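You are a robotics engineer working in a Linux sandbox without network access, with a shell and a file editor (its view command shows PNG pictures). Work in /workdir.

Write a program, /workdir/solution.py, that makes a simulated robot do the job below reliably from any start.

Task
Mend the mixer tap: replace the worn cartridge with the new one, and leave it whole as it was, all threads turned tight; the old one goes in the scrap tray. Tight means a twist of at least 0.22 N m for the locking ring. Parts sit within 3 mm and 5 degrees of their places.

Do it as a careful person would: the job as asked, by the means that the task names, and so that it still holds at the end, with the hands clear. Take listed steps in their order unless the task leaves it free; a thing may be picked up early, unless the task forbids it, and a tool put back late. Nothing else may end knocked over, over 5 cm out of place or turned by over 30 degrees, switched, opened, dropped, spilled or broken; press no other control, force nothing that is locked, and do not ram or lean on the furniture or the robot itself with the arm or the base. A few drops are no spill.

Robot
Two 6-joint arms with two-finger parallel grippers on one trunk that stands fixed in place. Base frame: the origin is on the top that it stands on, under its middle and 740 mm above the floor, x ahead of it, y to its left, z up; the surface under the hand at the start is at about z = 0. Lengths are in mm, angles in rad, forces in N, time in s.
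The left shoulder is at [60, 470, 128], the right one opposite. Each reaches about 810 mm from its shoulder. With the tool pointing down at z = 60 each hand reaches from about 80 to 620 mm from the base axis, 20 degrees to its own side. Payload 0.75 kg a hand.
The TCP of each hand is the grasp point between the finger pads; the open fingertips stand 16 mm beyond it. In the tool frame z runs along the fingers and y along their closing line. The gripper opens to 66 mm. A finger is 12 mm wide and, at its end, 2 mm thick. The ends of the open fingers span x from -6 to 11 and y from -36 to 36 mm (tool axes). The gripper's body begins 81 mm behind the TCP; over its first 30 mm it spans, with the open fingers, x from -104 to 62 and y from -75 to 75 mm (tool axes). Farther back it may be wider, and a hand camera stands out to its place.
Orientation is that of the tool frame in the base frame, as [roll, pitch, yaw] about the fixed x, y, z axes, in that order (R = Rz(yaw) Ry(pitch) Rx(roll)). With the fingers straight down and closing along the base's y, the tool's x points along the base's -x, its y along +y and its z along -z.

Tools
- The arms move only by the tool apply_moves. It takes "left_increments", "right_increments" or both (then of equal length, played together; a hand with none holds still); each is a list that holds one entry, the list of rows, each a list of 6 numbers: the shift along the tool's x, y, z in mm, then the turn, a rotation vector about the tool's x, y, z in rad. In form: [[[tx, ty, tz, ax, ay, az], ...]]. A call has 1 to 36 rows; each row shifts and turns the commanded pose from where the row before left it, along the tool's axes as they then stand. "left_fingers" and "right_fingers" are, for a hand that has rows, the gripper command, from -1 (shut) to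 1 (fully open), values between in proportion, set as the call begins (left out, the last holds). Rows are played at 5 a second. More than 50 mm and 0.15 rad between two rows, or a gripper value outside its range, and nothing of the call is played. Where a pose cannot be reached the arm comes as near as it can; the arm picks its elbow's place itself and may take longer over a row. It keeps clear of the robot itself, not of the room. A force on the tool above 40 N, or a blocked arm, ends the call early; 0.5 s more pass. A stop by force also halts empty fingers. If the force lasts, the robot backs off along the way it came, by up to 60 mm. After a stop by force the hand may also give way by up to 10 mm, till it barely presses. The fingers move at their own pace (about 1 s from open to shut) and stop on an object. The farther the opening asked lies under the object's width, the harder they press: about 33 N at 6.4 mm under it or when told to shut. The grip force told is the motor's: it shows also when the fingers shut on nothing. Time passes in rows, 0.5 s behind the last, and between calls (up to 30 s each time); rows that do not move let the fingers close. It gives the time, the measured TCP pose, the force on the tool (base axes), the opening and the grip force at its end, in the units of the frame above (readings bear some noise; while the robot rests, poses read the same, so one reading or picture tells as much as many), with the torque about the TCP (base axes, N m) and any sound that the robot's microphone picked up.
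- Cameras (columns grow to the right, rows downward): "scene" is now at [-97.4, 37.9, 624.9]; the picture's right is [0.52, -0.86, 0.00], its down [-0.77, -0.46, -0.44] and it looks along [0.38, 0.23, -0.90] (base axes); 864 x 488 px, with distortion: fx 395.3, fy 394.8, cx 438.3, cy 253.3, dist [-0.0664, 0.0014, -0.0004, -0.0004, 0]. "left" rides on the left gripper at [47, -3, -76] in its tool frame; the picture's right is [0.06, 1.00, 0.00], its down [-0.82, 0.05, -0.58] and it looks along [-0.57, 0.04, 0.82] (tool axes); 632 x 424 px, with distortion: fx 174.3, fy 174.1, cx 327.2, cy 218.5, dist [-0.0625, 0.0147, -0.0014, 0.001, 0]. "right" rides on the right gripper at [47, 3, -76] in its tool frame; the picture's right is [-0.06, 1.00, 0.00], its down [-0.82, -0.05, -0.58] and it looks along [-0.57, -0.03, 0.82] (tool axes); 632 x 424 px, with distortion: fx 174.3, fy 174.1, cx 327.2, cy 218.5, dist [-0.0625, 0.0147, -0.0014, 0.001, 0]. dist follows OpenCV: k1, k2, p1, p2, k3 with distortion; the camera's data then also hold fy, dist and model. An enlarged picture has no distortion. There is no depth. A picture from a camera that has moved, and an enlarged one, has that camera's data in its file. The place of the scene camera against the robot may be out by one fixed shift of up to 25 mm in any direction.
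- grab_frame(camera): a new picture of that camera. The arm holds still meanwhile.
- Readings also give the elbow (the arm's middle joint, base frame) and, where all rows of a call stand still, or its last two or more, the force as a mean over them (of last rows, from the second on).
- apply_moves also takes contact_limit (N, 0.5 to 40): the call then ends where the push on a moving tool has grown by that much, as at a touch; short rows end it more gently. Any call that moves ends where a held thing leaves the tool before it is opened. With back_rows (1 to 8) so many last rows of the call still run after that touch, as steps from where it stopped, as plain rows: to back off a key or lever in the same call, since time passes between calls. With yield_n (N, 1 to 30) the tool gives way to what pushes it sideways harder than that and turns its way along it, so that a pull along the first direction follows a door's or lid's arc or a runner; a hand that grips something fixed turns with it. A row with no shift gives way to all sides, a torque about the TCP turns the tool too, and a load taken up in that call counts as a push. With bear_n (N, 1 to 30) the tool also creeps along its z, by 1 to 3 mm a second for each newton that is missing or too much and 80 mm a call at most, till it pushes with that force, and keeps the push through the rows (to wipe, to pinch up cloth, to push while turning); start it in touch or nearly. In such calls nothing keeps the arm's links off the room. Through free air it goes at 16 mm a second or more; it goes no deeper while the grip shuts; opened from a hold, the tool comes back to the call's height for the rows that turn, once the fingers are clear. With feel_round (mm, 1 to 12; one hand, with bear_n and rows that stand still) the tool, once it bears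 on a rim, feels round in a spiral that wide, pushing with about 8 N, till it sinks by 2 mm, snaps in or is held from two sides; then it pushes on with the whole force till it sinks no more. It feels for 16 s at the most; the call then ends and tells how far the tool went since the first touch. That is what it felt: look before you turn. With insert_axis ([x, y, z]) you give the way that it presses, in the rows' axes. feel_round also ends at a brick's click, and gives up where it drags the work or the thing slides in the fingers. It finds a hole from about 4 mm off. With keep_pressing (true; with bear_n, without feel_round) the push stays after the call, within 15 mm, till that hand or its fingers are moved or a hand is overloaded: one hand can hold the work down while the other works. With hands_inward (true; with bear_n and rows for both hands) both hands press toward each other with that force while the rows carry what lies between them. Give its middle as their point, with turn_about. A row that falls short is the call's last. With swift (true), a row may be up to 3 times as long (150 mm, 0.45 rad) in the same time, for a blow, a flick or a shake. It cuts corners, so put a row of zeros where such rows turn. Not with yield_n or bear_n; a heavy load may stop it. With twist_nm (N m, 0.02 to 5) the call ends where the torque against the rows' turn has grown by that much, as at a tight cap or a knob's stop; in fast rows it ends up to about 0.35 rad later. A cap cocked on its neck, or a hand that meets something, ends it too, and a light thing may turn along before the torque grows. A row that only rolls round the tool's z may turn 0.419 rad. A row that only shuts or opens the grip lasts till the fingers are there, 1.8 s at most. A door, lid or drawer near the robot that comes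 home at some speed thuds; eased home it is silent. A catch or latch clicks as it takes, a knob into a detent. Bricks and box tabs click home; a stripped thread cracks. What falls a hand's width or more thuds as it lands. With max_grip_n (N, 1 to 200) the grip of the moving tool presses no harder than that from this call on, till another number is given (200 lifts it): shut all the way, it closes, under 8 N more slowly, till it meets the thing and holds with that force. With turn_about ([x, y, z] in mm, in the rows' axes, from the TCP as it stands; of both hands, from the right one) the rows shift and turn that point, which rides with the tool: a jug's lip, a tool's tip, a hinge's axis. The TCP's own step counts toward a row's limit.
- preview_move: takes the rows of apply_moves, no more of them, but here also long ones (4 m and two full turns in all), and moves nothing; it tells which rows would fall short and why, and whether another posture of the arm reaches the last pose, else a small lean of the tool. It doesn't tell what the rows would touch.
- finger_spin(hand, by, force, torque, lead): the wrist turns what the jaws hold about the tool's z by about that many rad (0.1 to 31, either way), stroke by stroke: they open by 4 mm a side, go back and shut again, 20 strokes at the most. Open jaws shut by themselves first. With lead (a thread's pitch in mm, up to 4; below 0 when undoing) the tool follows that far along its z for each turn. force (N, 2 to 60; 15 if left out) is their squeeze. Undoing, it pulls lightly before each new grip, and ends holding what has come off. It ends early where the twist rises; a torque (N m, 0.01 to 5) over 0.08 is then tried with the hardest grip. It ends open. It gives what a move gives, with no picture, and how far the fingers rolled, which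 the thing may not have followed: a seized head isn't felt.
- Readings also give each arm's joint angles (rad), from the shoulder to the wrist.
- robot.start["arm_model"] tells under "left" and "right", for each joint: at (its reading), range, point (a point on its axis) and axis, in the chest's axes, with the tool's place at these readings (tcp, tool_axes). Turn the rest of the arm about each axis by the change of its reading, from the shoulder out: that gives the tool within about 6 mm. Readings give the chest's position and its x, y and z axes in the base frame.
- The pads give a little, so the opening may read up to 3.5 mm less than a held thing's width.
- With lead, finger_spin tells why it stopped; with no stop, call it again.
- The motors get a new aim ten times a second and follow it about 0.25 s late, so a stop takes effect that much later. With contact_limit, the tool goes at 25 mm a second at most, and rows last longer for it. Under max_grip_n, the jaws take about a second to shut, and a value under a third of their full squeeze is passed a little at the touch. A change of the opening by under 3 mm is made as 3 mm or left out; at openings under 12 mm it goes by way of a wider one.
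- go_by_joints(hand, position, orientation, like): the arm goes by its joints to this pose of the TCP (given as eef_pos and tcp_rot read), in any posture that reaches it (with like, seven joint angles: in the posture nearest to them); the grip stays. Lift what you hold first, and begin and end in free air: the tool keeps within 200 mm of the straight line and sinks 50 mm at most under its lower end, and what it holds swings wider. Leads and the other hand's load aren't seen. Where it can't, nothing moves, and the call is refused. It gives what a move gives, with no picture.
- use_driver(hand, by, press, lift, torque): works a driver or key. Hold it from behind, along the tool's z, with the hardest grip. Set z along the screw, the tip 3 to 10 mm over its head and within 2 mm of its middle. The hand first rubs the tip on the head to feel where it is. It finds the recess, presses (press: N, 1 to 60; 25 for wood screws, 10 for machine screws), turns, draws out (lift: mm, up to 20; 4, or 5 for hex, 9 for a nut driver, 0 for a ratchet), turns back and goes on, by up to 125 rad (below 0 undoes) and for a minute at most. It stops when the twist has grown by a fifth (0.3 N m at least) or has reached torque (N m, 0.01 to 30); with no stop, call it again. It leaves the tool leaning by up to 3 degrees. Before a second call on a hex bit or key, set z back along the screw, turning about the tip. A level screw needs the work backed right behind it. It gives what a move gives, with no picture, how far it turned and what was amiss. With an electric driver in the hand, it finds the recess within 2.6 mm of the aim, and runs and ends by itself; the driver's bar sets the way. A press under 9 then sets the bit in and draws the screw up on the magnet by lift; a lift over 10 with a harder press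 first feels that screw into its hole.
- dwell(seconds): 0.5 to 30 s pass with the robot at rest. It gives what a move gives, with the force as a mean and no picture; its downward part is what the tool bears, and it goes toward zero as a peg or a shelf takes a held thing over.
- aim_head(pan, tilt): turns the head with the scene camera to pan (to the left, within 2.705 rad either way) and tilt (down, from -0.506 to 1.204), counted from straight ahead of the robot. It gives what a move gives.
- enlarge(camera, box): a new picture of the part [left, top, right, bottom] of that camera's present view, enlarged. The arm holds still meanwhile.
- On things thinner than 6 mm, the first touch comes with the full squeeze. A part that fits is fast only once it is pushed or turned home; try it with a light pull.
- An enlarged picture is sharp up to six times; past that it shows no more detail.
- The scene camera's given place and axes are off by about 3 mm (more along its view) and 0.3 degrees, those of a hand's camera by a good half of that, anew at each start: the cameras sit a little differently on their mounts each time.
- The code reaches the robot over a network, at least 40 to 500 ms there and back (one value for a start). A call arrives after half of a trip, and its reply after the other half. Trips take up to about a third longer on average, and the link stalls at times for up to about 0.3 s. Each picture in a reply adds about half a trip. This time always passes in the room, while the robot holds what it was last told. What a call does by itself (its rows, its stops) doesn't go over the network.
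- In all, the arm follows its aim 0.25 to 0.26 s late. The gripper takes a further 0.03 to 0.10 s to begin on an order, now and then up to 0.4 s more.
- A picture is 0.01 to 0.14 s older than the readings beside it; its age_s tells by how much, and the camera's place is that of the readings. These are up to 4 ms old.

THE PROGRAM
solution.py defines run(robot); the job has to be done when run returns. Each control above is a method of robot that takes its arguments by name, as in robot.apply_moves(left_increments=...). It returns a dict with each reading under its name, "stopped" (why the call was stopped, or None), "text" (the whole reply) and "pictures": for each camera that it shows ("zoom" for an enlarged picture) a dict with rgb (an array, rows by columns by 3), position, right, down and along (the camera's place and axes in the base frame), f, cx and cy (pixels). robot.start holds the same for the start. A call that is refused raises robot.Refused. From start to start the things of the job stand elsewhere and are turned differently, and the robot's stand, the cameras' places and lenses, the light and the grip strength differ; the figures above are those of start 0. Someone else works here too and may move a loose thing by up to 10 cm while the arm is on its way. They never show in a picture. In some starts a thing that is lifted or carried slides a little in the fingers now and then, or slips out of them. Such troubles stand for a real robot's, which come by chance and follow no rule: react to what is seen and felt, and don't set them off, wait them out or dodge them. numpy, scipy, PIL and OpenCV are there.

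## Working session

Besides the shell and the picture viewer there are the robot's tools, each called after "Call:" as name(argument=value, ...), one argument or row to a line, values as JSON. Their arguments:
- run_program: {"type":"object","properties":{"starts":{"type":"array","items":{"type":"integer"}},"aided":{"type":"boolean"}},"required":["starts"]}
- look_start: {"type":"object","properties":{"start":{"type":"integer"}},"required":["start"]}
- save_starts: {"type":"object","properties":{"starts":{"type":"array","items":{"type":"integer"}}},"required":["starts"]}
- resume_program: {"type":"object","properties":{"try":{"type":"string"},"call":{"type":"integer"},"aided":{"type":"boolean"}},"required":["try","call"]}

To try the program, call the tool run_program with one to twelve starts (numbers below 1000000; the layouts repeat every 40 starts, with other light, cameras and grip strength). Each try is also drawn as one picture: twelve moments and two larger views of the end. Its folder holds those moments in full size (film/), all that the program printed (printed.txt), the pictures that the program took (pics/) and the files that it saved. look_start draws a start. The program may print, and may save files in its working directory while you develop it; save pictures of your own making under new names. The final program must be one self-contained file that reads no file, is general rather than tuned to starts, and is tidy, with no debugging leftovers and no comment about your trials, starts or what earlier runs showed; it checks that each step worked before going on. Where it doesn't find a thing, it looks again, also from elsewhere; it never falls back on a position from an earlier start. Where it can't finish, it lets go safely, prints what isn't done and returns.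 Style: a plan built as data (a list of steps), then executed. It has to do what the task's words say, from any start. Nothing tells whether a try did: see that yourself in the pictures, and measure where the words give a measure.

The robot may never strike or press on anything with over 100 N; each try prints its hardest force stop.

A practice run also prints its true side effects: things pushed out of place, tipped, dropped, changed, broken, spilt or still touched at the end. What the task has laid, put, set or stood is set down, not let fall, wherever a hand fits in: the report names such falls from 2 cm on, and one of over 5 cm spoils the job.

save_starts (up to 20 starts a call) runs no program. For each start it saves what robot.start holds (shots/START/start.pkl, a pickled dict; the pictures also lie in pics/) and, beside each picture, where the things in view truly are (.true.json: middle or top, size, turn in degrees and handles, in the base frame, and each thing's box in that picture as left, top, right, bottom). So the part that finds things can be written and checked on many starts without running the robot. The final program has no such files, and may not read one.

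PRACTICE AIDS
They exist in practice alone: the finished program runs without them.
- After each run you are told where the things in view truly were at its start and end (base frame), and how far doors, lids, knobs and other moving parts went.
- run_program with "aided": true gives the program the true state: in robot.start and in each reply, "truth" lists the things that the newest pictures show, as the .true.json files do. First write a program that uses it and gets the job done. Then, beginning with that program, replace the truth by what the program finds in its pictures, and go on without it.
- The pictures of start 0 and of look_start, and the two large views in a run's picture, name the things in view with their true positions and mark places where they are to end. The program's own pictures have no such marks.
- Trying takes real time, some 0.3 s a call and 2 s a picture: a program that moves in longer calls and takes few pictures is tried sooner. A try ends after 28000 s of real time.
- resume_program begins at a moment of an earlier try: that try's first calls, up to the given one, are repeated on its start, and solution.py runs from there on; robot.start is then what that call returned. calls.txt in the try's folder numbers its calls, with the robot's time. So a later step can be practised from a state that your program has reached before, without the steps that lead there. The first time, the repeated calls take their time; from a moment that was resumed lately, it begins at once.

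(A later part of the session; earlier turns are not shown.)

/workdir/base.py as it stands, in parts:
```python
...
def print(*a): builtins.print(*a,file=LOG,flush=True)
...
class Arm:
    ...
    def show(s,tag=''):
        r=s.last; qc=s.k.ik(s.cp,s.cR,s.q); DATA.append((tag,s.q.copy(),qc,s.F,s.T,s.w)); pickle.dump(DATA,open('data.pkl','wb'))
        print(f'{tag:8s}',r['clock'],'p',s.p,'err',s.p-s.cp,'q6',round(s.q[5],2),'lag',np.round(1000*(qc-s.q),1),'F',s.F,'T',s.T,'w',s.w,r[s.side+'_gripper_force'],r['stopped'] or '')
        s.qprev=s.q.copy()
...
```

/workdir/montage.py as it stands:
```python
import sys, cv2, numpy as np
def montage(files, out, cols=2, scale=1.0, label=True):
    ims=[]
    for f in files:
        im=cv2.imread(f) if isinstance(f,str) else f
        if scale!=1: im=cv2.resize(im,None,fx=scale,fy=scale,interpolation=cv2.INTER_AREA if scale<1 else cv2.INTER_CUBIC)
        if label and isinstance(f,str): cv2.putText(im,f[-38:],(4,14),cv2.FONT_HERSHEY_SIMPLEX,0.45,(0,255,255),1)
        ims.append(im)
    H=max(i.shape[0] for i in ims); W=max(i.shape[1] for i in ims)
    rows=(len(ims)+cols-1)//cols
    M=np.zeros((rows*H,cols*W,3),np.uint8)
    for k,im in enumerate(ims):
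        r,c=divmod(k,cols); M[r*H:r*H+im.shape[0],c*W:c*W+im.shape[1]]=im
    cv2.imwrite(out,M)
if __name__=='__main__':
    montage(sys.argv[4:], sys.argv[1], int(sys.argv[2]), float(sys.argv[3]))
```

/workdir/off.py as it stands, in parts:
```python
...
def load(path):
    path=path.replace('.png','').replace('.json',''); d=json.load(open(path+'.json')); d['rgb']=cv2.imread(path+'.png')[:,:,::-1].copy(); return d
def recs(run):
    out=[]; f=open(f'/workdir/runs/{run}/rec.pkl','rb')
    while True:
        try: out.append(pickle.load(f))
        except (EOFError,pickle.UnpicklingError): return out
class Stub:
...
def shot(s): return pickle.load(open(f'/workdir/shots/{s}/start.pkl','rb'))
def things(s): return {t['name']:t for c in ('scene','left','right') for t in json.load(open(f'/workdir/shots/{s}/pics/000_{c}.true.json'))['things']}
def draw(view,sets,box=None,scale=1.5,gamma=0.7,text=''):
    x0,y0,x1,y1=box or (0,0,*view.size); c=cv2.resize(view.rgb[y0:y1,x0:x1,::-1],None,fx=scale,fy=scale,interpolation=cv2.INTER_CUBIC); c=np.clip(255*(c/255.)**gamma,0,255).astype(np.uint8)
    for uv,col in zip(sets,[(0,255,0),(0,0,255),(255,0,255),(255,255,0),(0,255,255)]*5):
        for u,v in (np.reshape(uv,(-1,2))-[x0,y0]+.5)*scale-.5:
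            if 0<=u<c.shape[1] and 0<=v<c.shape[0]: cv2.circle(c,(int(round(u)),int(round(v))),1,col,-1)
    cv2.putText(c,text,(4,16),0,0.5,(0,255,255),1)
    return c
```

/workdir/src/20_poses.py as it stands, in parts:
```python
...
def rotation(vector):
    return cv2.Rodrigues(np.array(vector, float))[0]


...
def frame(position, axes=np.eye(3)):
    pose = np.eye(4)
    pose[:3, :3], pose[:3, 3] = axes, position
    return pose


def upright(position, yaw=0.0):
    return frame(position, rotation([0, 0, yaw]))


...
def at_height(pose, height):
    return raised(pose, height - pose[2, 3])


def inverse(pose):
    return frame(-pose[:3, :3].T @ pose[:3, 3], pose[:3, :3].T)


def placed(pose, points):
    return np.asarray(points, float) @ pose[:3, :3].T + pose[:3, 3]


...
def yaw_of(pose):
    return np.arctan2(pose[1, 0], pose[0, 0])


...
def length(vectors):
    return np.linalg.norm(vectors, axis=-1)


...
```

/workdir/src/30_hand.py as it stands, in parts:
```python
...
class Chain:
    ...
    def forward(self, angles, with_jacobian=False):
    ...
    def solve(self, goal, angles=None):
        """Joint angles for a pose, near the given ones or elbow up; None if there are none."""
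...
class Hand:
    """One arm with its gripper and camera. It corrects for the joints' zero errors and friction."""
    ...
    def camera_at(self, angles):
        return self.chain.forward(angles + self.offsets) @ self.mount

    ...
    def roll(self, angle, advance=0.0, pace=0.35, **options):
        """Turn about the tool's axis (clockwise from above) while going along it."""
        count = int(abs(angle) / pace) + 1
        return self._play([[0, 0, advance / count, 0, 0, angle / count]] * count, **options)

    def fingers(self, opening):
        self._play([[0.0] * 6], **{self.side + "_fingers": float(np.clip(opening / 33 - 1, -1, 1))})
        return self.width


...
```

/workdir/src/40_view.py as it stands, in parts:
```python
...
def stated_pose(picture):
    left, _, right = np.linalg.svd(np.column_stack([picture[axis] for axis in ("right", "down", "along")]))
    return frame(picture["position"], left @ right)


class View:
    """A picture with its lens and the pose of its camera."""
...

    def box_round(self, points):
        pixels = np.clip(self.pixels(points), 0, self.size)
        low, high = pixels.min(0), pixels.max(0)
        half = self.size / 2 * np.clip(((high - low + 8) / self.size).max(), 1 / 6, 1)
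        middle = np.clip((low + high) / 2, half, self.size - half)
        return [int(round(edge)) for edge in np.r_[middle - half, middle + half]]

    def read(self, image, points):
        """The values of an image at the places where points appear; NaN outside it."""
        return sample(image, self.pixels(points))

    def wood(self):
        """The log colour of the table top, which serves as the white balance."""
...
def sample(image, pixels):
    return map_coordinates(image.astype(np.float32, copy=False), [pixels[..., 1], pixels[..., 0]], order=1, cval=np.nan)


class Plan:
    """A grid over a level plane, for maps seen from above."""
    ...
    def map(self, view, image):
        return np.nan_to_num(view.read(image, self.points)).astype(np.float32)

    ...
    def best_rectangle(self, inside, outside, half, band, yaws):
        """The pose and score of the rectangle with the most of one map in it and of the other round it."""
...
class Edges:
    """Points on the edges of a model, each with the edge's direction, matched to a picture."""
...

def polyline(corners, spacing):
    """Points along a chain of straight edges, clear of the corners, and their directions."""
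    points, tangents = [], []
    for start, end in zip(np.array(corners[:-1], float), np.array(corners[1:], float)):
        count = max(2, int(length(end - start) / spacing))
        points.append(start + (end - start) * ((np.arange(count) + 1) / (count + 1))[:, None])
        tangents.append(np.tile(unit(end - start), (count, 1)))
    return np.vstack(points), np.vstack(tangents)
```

View /workdir/v/a.png

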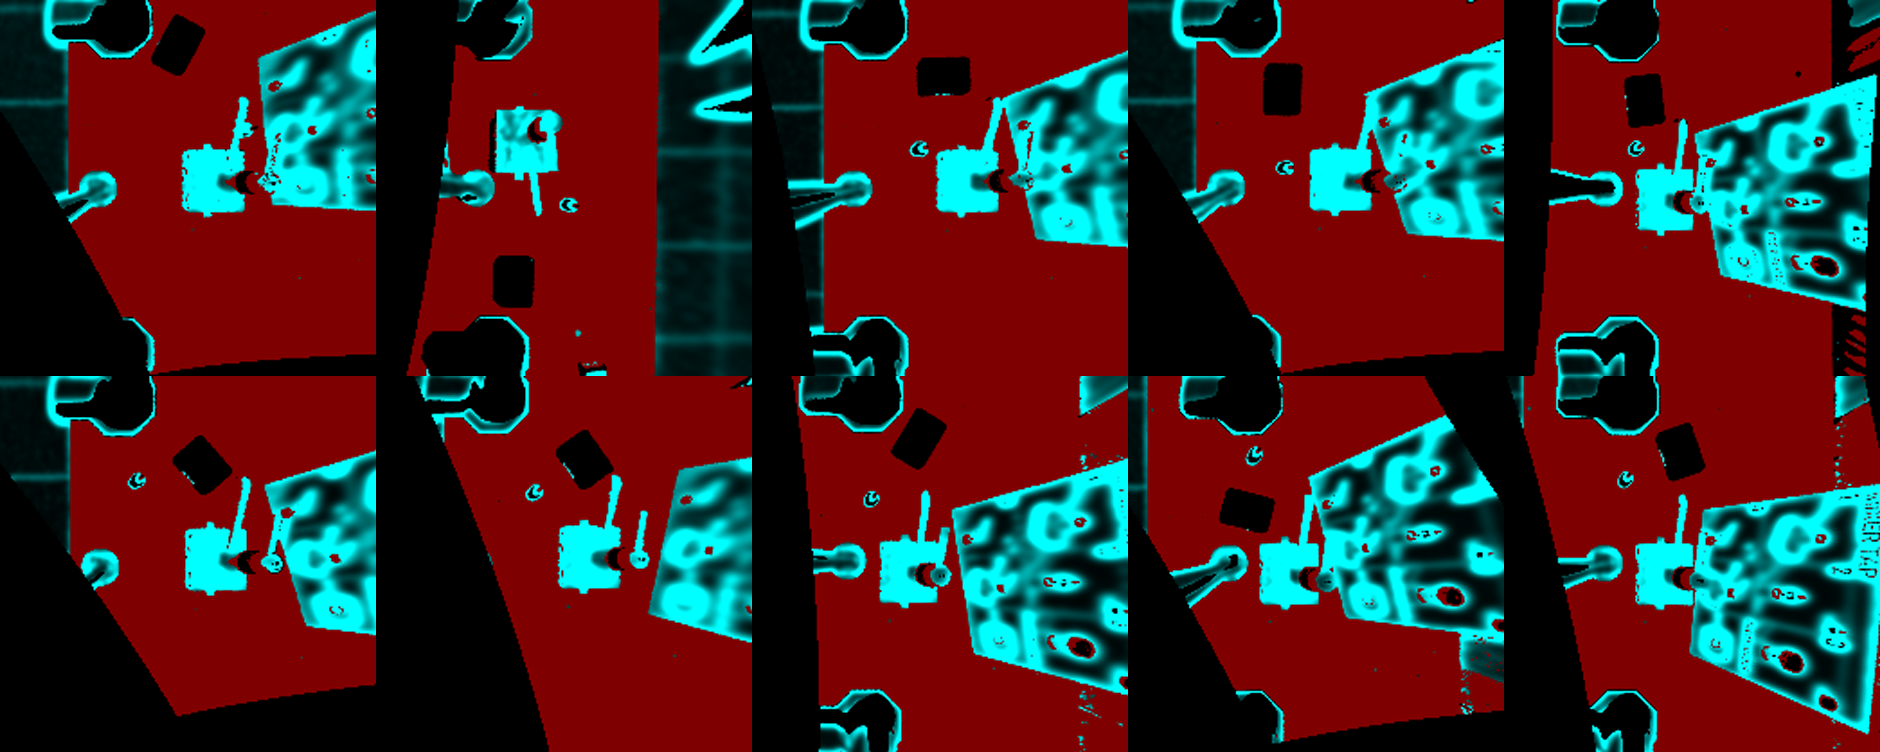

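```bash
cd /workdir && cat > src/50_models.py <<'E'
# ---------------------------------------------------------------- shapes

BLOCK = np.array([85.0, 75.0])      # half sizes of the stone block, along and across the spout
BLOCK_TOP = 40.0
RING_SEAT, CARTRIDGE_SEAT, LEVER_SEAT = 129.0, 112.0, 155.0
RING_DRUM = (26.0, 1.0, 23.0)       # radius, foot and top of a round outline


def finger_outline(width, beyond=(22, 30)):
    """The corners of the outline of each fingertip as the hand camera sees it, in the tool frame."""
    outer, inner = beyond
    one = np.array([[8.3 + 0.21 * outer, 2 + 0.41 * outer, FINGERTIP - outer], [8.3, 2, FINGERTIP], [8.3, 0, FINGERTIP],
                    [-1.35, 0, FINGERTIP], [-1.35 - 0.17 * inner, 0, FINGERTIP - inner]]) + [0, width / 2, 0]
    return one, one[::-1] * [1, -1, 1]


def finger_edges(width):
    chains = [polyline(corners[k:k + 2], 1.0) for corners in finger_outline(width) for k in range(4)
              if length(corners[k] - corners[k + 1]) > 3]
    return tuple(np.vstack(part) for part in zip(*chains))


def finger_mask(view, hand):
    """The pixels that the fingers cover, with a margin."""
    mask = np.zeros(view.rgb.shape[:2], np.uint8)
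    for corners, side in zip(finger_outline(hand.width, (60, 80)), (1, -1)):
        ring = np.vstack([corners, [10, side * 90, -60]])
        points = np.vstack([np.linspace(a, b, 12) for a, b in zip(ring, np.roll(ring, -1, 0))])
        cv2.fillPoly(mask, [view.pixels(points, hand.mount).round().astype(np.int32)], 1)
    size = 2 * int(view.focal[0] / 130) + 3
    return cv2.dilate(mask, np.ones((size, size), np.uint8))


def arc(radius, height, start, end, spacing):
    angles = np.linspace(start, end, max(3, int(radius * abs(end - start) / spacing)) + 2)[1:-1]
    cos, sin, flat = np.cos(angles), np.sin(angles), np.zeros(len(angles))
    return (np.column_stack([radius * cos, radius * sin, flat + height]),
            np.column_stack([-sin, cos, flat]) * np.sign(end - start))


def drum_outline(drum, eye, spacing=1.5):
    """The outline of an upright cylinder seen from an eye above it, running anticlockwise."""
    radius, foot, top = drum
    facing, half = np.arctan2(eye[1], eye[0]), np.arccos(min(1.0, radius / max(length(eye[:2]), 1e-6)))
    chains = [arc(radius, top, facing + half, facing + 2 * np.pi - half, spacing)]
    if half > 0.2:
        first, last = (radius * np.array([np.cos(angle), np.sin(angle)]) for angle in (facing - half, facing + half))
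        chains += [polyline([[*first, top], [*first, foot]], 1.5 * spacing),
                   arc(radius, foot, facing - half, facing + half, spacing),
                   polyline([[*last, foot], [*last, top]], 1.5 * spacing)]
    return tuple(np.vstack(part) for part in zip(*chains))


def hidden(points, eye, drums):
    """Which points lie behind one of the drums as seen from an eye above them."""
    covered = np.zeros(len(points), bool)
    for radius, foot, top in drums:
        slope = (eye - points)[:, :2] / (eye - points)[:, 2:]
        nearest = points[:, 2] - (points[:, :2] * slope).sum(1) / np.maximum((slope ** 2).sum(1), 1e-9)
        height = np.clip(nearest, np.maximum(foot, points[:, 2]), top)
        covered |= (points[:, 2] < top) & (length(points[:, :2] + slope * (height - points[:, 2])[:, None]) < radius)
    return covered


E
cat > src/55_calib.py <<'E'
# ---------------------------------------------------------------- the tap and the arm's errors

def find_block(view, wood):
    """The tap's place and long axis from a picture of the whole table, or None."""
    colours = view.colours(wood)
    size = max(1.0, view.focal[0] / 130)
    rough = cv2.GaussianBlur(np.abs(colours.light - cv2.GaussianBlur(colours.light, (0, 0), 1.5 * size)), (0, 0), 1.5 * size)
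    mean = cv2.GaussianBlur(colours.light, (0, 0), 2 * size)
    stone = colours.grey * np.clip(rough / 0.15, 0, 1) * np.clip((0.1 - mean) / 0.3, 0, 1) * (mean > -1.25)
    plan = Plan([250, 0], 560, 5, BLOCK_TOP)
    pose, score = plan.best_rectangle(plan.map(view, stone), 0.7 * plan.map(view, colours.wood), BLOCK, 25,
                                      np.radians(np.arange(0, 180, 10)))
    return at_height(pose, 0) if score > 1.0 else None


class Calibration:
    """Finds the arm's zero errors, its camera's true mount and the tap's pose in one fit.

    The landmarks are the fingertips, the edges of the block and the outline of the seated ring.
    """

    SPREAD = np.array([0.004, 0.004, 0.05, 0.05, 0.07] + [2.0] * 3 + [0.003] * 3 + [100.0, 100.0, 1.0])

    def __init__(self, hand):
        self.hand, self.values, self.origin = hand, np.zeros(14), np.eye(4)
        self.fingers, self.sights = [], []

    def _mount(self, values):
        return frame(values[5:8]) @ self.hand.stated_mount @ frame([0, 0, 0], rotation(values[8:11]))

    def _tap(self, values):
        return self.origin @ upright([*values[11:13], 0], values[13])

    def _camera(self, view, values):
        """The camera's pose in the tap's frame."""
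        tool = self.hand.chain.forward(view.angles + np.r_[0, values[:5]])
        return inverse(self._tap(values)) @ tool @ self._mount(values)

    @property
    def tap(self):
        return self._tap(self.values)

    def _fit(self, scale):
        def misses(values):
            parts = [edges.misses(self._mount(values)) for edges in self.fingers]
            for sight in self.sights:
                camera = self._camera(sight["view"], values)
                parts += [edges.misses(camera) for edges in sight["edges"]]
            pixels = np.concatenate(parts) / scale
            return np.r_[0.4 * np.sign(pixels) * np.sqrt(np.log1p(pixels ** 2)), values / self.SPREAD]
        self.values = least_squares(misses, self.values, x_scale=self.SPREAD, max_nfev=15).x
        self.hand.offsets, self.hand.mount = np.r_[0, self.values[:5]], self._mount(self.values)

    def add_fingers(self, view):
        """True if the fingertips were seen clearly."""
        light = np.log(view.rgb.mean(2, dtype=np.float32) + 20)
        points, tangents = finger_edges(self.hand.width)
        for reach in (11, 5, 2, 1):
            self.fingers = [Edges(view, self._mount(self.values), points, tangents, [light],
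                                  reach * view.focal[0] / 174, 0.15, signed=True)]
            self._fit(reach / 2 + 0.3)
        return np.sum(np.abs(self.fingers[0].misses(self.hand.mount)) < 1.2) > 0.6 * len(points)

    def _match(self, sight, reach):
        view, mask = sight["view"], sight["mask"]
        camera = self._camera(view, self.values)
        corners = np.column_stack([BLOCK * [[1, 1], [-1, 1], [-1, -1], [1, -1], [1, 1]], np.full(5, BLOCK_TOP)])
        block, ring = polyline(corners, 4.0), drum_outline(np.add(RING_DRUM, [0, RING_SEAT, RING_SEAT]), camera[:3, 3])
        sight["edges"] = []
        for (points, tangents), channel, covers in ((block, sight["warmth"], [(29, BLOCK_TOP, RING_SEAT + 25)]),
                                                    (ring, -sight["brass"], [])):
            clear = (sample(mask, view.pixels(points, camera)) == 0) & ~hidden(points, camera[:3, 3], covers + sight["covers"])
            sight["edges"].append(Edges(view, camera, points[clear], tangents[clear], [channel], reach, 0.06, signed=True))

    def add_tap(self, view, wood, covers, guess=None):
        """Add a picture from above the tap. With a guess of its place the block is looked for first."""
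        colours, mask = view.colours(wood), finger_mask(view, self.hand)
        plain = view.rgb.astype(np.float32) / np.exp(wood)
        sight = {"view": view, "mask": mask, "covers": covers, "warmth": plain[..., 0] - 0.72 * plain[..., 2],
                 "brass": plain[..., 1] - 1.15 * plain[..., 2]}
        if guess is not None:
            plan = Plan(guess[:2, 3], 200, 2, BLOCK_TOP)
            seen = plan.map(view, 1.0 - mask)
            stone, table = (seen * (plan.map(view, image) - 0.5) for image in (colours.grey, colours.wood))
            pose, score = plan.best_rectangle(stone, table, BLOCK, 16, np.radians(np.arange(0, 180, 3)))
            if score < 0.45:
                return False
            self.origin, self.values[11:] = at_height(pose, 0), 0
        self.sights.append(sight)
        for reach in (40, 16) if len(self.sights) < 4 else (12,):
            self._match(sight, reach)
            self._fit(reach / 5)
        for reach in (8, 4):
            for each in self.sights:
                self._match(each, reach)
            self._fit(reach / 5)
        return True

    def agreement(self):
        """For each picture, how many points of the block and of the ring lie on their edges."""
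        return np.array([[np.sum(np.abs(edges.misses(self._camera(sight["view"], self.values))) < 1.5)
                          for edges in sight["edges"]] for sight in self.sights])


E
cat > an7.py <<'E'
from off import *
import time
for s in range(20):
    st=shot(s); T=things(s); pic=st['pictures']['scene']; v=View(pic,stated_pose(pic)); p=find_block(v,v.wood()); print(None if p is None else p[:2,3]-T['locking ring']['centre'][:2],end='')
print()
D=recs('013_start1'); st=D[0][2]; st['pictures']=shot(1)['pictures']; h=Hand(Stub(st),'left'); h.width=65.5
cal=Calibration(h)
def mk(pic,q):
    v=View(pic,None); v.angles=h.chain.solve(stated_pose(pic)@inverse(h.stated_mount),q); v.pose=h.camera_at(v.angles); return v
v=View(load(sorted(glob.glob('runs/013_start1/pics/*zoom.png'))[-1]),None); print(cal.add_fingers(v),cal.values[5:8])
ims=[]
for i,k in enumerate((0,2,4,6,9,12)):
    rd,pic=pickle.load(open(f'runs/005_start1/obs{k:02d}.pkl','rb')); v=mk(pic,np.array(rd['left_joint angles'])[JOINTS]); t=time.time()
    ok=cal.add_tap(v,v.wood(),[(23.5,155,191)],upright([140,120,0]) if i==0 else None)
    print(k,rd['left_eef_pos'],v.angles[5].round(2),ok,np.degrees(cal.values[:5]),cal.values[5:8],np.degrees(cal.values[8:11]),cal.tap[:2,3],np.degrees(yaw_of(cal.tap)).round(2),cal.agreement()[-1],round(time.time()-t,1))
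for s in cal.sights:
    c=cal._camera(s['view'],cal.values); s['view'].rgb=(s['view'].rgb*(1-0.5*s['mask'][...,None]*np.array([0,1,1]))).astype(np.uint8)
    ims.append(draw(s['view'],[np.vstack([s['view'].pixels(e.points,c) for e in s['edges']]),np.vstack([e.targets for e in s['edges']])],scale=1))
montage(ims,'v/a.png',3)
E
python3 an7.py
```

```text
[-15.   0.][-20. -10.][-5.  0.][-15.   0.][-5. -5.][ -5. -10.][0. 0.][-15.   5.][-5.  0.][-5.  0.][-15.   0.][-10.   0.][-15.   5.][ 0. -5.][-10. -30.][-5.  0.][-10.   0.][-15.  10.][-15.   0.][-5.  0.]
True [ 0.28 -1.25 -0.04]
0 [130.1, 126.7, 295.4] -0.19 True [-0.38 -0.32 -2.39 -0.85  0.02] [ 0.3  -1.25 -0.11] [-0.03 -0.15 -0.03] [139.73 136.85] 86.48 [113  51] 2.3
2 [129.3, 128.4, 295.7] -1.76 True [-0.42 -0.35 -2.36 -1.28  1.93] [-0.04 -1.04 -0.31] [ 0.23 -0.25 -0.07] [139.12 133.91] 88.36 [136  62] 1.0
4 [130.3, 127.8, 235.4] -0.98 True [-0.42 -0.26 -2.45 -1.63 -0.67] [-0.03 -0.95 -0.4 ] [ 0.24 -0.31 -0.08] [140.88 132.31] 85.76 [114  58] 1.2
6 [130.2, 128.2, 235.8] 0.58 True [-0.44 -0.25 -2.44 -1.41  1.46] [-0.05 -1.05 -0.4 ] [ 0.24 -0.26 -0.08] [140.03 133.61] 87.91 [66 40] 1.7
9 [129.7, 128.8, 236.4] -0.2 True [-0.46 -0.24 -2.44 -1.32  1.57] [-0.08 -1.06 -0.44] [ 0.26 -0.26 -0.09] [139.85 134.35] 88.02 [101  53] 1.9
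12 [128.8, 146.7, 236.9] -0.21 True [-0.47 -0.22 -2.46 -1.24  3.25] [-0.1  -1.1  -0.49] [ 0.28 -0.23 -0.08] [139.59 134.7 ] 89.68 [75 65] 2.3
```

View /workdir/v/a.png

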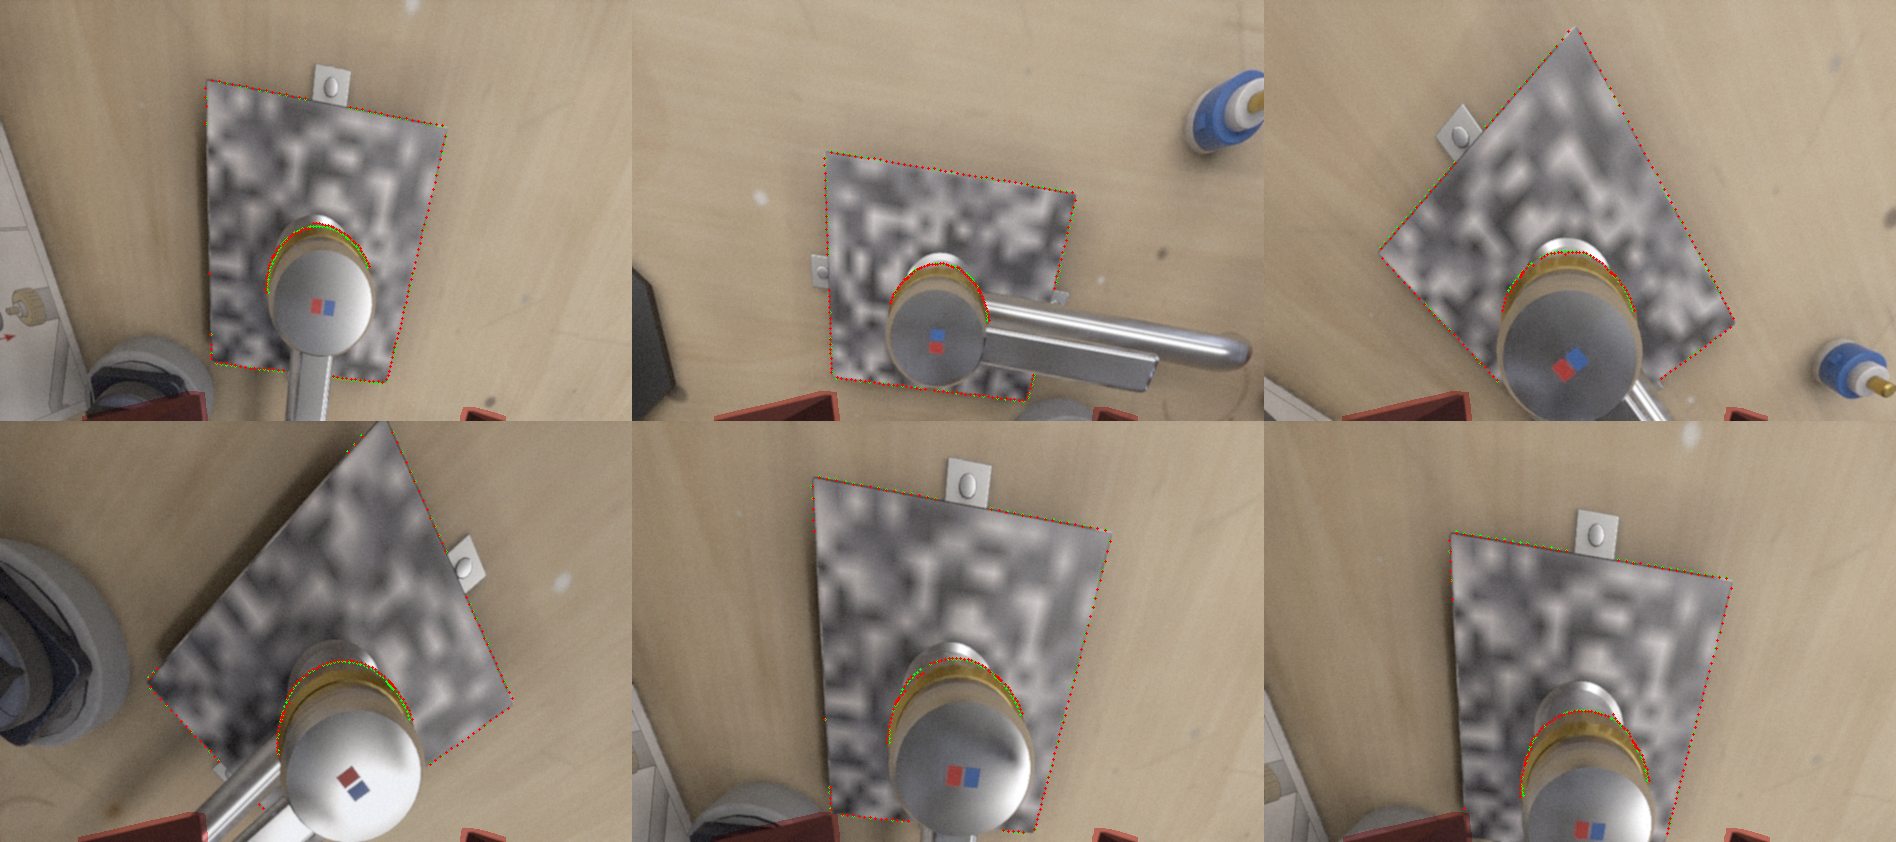

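```bash
cd /workdir && python3 - <<'E'
import re
s=open('src/55_calib.py').read()
s=s.replace("the edges of the block and the outline of the seated ring.","the edges of the block and the hot and cold mark on the lever.")
a=s.index("    def _match(self, sight, reach):")
s=s[:a]+'''    def _match(self, sight, reach):
        view = sight["view"]
        camera = self._camera(view, self.values)
        corners = np.column_stack([BLOCK * [[1, 1], [-1, 1], [-1, -1], [1, -1], [1, 1]], np.full(5, BLOCK_TOP)])
        points, tangents = polyline(corners, 4.0)
        clear = (sample(sight["mask"], view.pixels(points, camera)) == 0) & ~hidden(points, camera[:3, 3], [(27, BLOCK_TOP, HUB_TOP)])
        sight["edges"] = [Edges(view, camera, points[clear], tangents[clear], [sight["warmth"]], reach, 0.06, signed=True),
                          sight["mark"]]

    def add_tap(self, view, wood):
        """Add a picture from above the whole tap. False if it does not show the tap."""
        colours, mask = view.colours(wood), finger_mask(view, self.hand)
        mark = find_mark(view, colours, placed(self.tap, [0, 0, HUB_TOP]), 55 if not self.sights else 15)
        if mark is None:
            return False
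        if not self.sights:
            hot, cold = view.on_level(mark, HUB_TOP)
            yaw = np.arctan2(*(cold - hot)[1::-1]) - np.pi / 2
            plan = Plan((hot + cold) / 2, 160, 2, BLOCK_TOP)
            seen = plan.map(view, 1.0 - mask)
            stone, table = (seen * (plan.map(view, image) - 0.5) for image in (colours.grey, colours.wood))
            pose, score = plan.best_rectangle(stone, table, BLOCK, 16, yaw + np.radians(np.arange(-14, 15, 2)))
            if score < 0.4:
                return False
            self.origin = at_height(pose, 0)
        plain = view.rgb.astype(np.float32) / np.exp(wood)
        sight = {"view": view, "mask": mask, "warmth": plain[..., 0] - 0.72 * plain[..., 2],
                 "mark": Spot(view, [0, 0, HUB_TOP], mark.mean(0))}
        self.sights.append(sight)
        sight["edges"] = [sight["mark"]]
        if len(self.sights) > 1:
            self._fit(4)
        for reach in (30, 12, 6, 3):
            for each in self.sights if reach < 10 else [sight]:
                self._match(each, reach)
            self._fit(reach / 4)
        return True

    def agreement(self):
        """For each picture, how many points of the block lie on their edges and how far off the mark is."""
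        cameras = [self._camera(sight["view"], self.values) for sight in self.sights]
        return np.array([[np.sum(np.abs(sight["edges"][0].misses(camera)) < 1.5), np.abs(sight["mark"].misses(camera)).max()]
                         for sight, camera in zip(self.sights, cameras)])


'''
s=s.replace('''class Calibration:''','''def blobs(mask, least=4):
    """The connected parts of a mask, as arrays of pixels, largest first."""
    count, labels, stats, _ = cv2.connectedComponentsWithStats(mask.astype(np.uint8))
    order = [k for k in 1 + np.argsort(-stats[1:, 4]) if stats[k, 4] >= least][:40]
    return [np.argwhere(labels == k)[:, ::-1].astype(float) for k in order]


def find_mark(view, colours, near, reach):
    """The pixels of the red and of the blue square on the lever's hub near a point, or None."""
    spots = []
    for mask in (colours.red, colours.redness + colours.yellowness < -0.7):
        spots.append([])
        for blob in blobs(mask):
            ground = view.on_level(blob, near[2])
            size = ground.std(0)
            if length(ground.mean(0) - near) < reach and 0.8 < size[:2].min() and size.max() < 3.5:
                spots[-1].append((blob.mean(0), ground.mean(0)))
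    pairs = [(abs(length(hot[1] - cold[1]) - MARK_PITCH), hot[0], cold[0]) for hot in spots[0] for cold in spots[1]]
    best = min(pairs, key=lambda pair: pair[0], default=None)
    return np.array(best[1:]) if best is not None and best[0] < 2.5 else None


class Calibration:''')
open('src/55_calib.py','w').write(s)
s=open('src/50_models.py').read()
s=s.replace("RING_DRUM =","HUB_TOP = 190.0\nMARK_PITCH = 6.0                    # from the middle of the red square to that of the blue one\nRING_DRUM =")
open('src/50_models.py','w').write(s)
s=open('src/40_view.py').read()
s=s.replace('''    def box_round(''','''    def on_level(self, pixels, height):
        """The points of a level plane that these pixels show."""
        flat = ((np.reshape(pixels, (-1, 1, 2)) - self.centre) / self.focal).astype(float)
        flat = cv2.undistortPoints(flat, np.eye(3), self.distortion)[:, 0]
        rays = np.column_stack([flat, np.ones(len(flat))]) @ self.pose[:3, :3].T
        return self.pose[:3, 3] + rays * ((height - self.pose[2, 3]) / np.minimum(rays[:, 2:], -1e-3))

    def box_round(''')
s=s.replace('''def polyline(''','''class Spot:
    """A point of a model matched to a pixel. It counts as much as several points on edges."""

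    def __init__(self, view, point, pixel):
        self.view, self.point, self.pixel = view, point, pixel

    def misses(self, camera):
        return np.tile(self.view.pixels(self.point, camera) - self.pixel, 15)


def polyline(''')
open('src/40_view.py','w').write(s)
s=open('an7.py').read()
s=s.replace("ok=cal.add_tap(v,v.wood(),[(23.5,155,191)],upright([140,120,0]) if i==0 else None)","ok=cal.add_tap(v,v.wood())").replace("ims=[]","ims=[]; cal.origin=upright([140,120,0])").replace("for e in s['edges']","for e in s['edges'][:1]").replace("(0,2,4,6,9,12)","(0,2,4,6,7,8,9,12,14)")
s+='''
print(cal.agreement().T); print(np.median(abs(cal.fingers[0].misses(h.mount))))
for s in cal.sights:
    v=s['view']; v.pose=h.camera_at(v.angles); print(s['mark'].misses(cal._camera(v,cal.values))[:2], np.median(s['edges'][0].misses(cal._camera(v,cal.values))).round(2))
cal.fingers=[]; cal._fit(0.7); print('no fingers',np.degrees(cal.values[:5]),cal.values[5:8],np.degrees(cal.values[8:11]),cal.tap[:2,3]); print(cal.agreement().T)
'''
open('an7.py','w').write(s)
E
python3 an7.py
```

```text
[-15.   0.][-20. -10.][-5.  0.][-15.   0.][-5. -5.][ -5. -10.][0. 0.][-15.   5.][-5.  0.][-5.  0.][-15.   0.][-10.   0.][-15.   5.][ 0. -5.][-10. -30.][-5.  0.][-10.   0.][-15.  10.][-15.   0.][-5.  0.]
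True [ 0.28 -1.25 -0.04]
0 [130.1, 126.7, 295.4] -0.19 True [-0.4  -0.33 -2.37 -1.32  0.01] [ 0.31 -1.24 -0.11] [-0.03 -0.16 -0.03] [140.37 132.89] -93.54 [112.     0.02] 0.9
2 [129.3, 128.4, 295.7] -1.76 True [-0.42 -0.35 -1.87 -1.48  0.17] [-0.03 -1.03 -0.34] [ 0.23 -0.26 -0.06] [136.04 131.82] -93.55 [124.     0.15] 1.3
4 [130.3, 127.8, 235.4] -0.98 True [-0.44 -0.26 -2.14 -1.84 -0.9 ] [-0.01 -0.95 -0.41] [ 0.23 -0.3  -0.07] [138.93 130.12] -94.54 [110.     0.27] 1.4
6 [130.2, 128.2, 235.8] 0.58 True [-0.45 -0.25 -2.38 -1.73 -2.33] [-0.   -0.95 -0.45] [ 0.23 -0.3  -0.06] [141.03 131.65] -95.94 [65.    3.17] 2.4
7 [130.2, 128.5, 236.1] 1.37 True [-0.44 -0.28 -2.42 -1.72 -3.04] [ 0.   -0.96 -0.45] [ 0.24 -0.3  -0.07] [141.51 131.8 ] -96.64 [80.    4.87] 2.9
8 [129.9, 128.7, 236.3] 2.16 True [-0.01 -0.08 -2.21 -1.96 -1.25] [ 1.56 -3.03 -4.01] [-0.05  0.17 -0.28] [139.13 131.51] -94.45 [72.    0.87] 4.1
9 [129.7, 128.8, 236.4] -0.2 True [-0.   -0.09 -2.2  -1.97 -1.6 ] [ 1.56 -3.01 -3.97] [-0.05  0.16 -0.28] [139.17 131.38] -94.8 [96.    0.11] 4.9
12 [128.8, 146.7, 236.9] -0.21 True [-0.02 -0.06 -2.3  -1.79  3.31] [ 1.63 -2.99 -3.99] [-0.05  0.15 -0.19] [138.48 132.26] -89.96 [76.    0.59] 5.6
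14 [130.1, 113.0, 241.2] -0.19 True [-0.05 -0.03 -2.33 -1.77  3.86] [ 1.51 -2.98 -3.92] [-0.03  0.17 -0.25] [138.58 132.54] -89.34 [101.     0.77] 6.3
[[113.   125.   110.    68.    81.    72.    96.    76.   101.  ]
 [  0.59   0.69   0.8    0.32   0.42   0.88   0.24   0.8    0.77]]
0.7861168313318068
[ 0.59 -0.57] 0.31
[-0.17 -0.69] 0.13
[ 0.37 -0.8 ] -0.06
[-0.07 -0.32] 0.32
[ 0.05 -0.42] 0.3
[-0.88 -0.38] 0.3
[ 0.24 -0.12] 0.04
[-0.25 -0.8 ] 0.03
[-0.46  0.77] -0.11
no fingers [-0.22 -0.05 -2.3  -1.57  4.22] [ 1.96 -2.87 -2.9 ] [-0.1   0.02  0.03] [138.2  133.52]
[[113.   125.   110.    68.    82.    72.    96.    76.   101.  ]
 [  0.56   0.32   0.2    0.15   0.45   0.37   0.2    0.57   1.21]]
```

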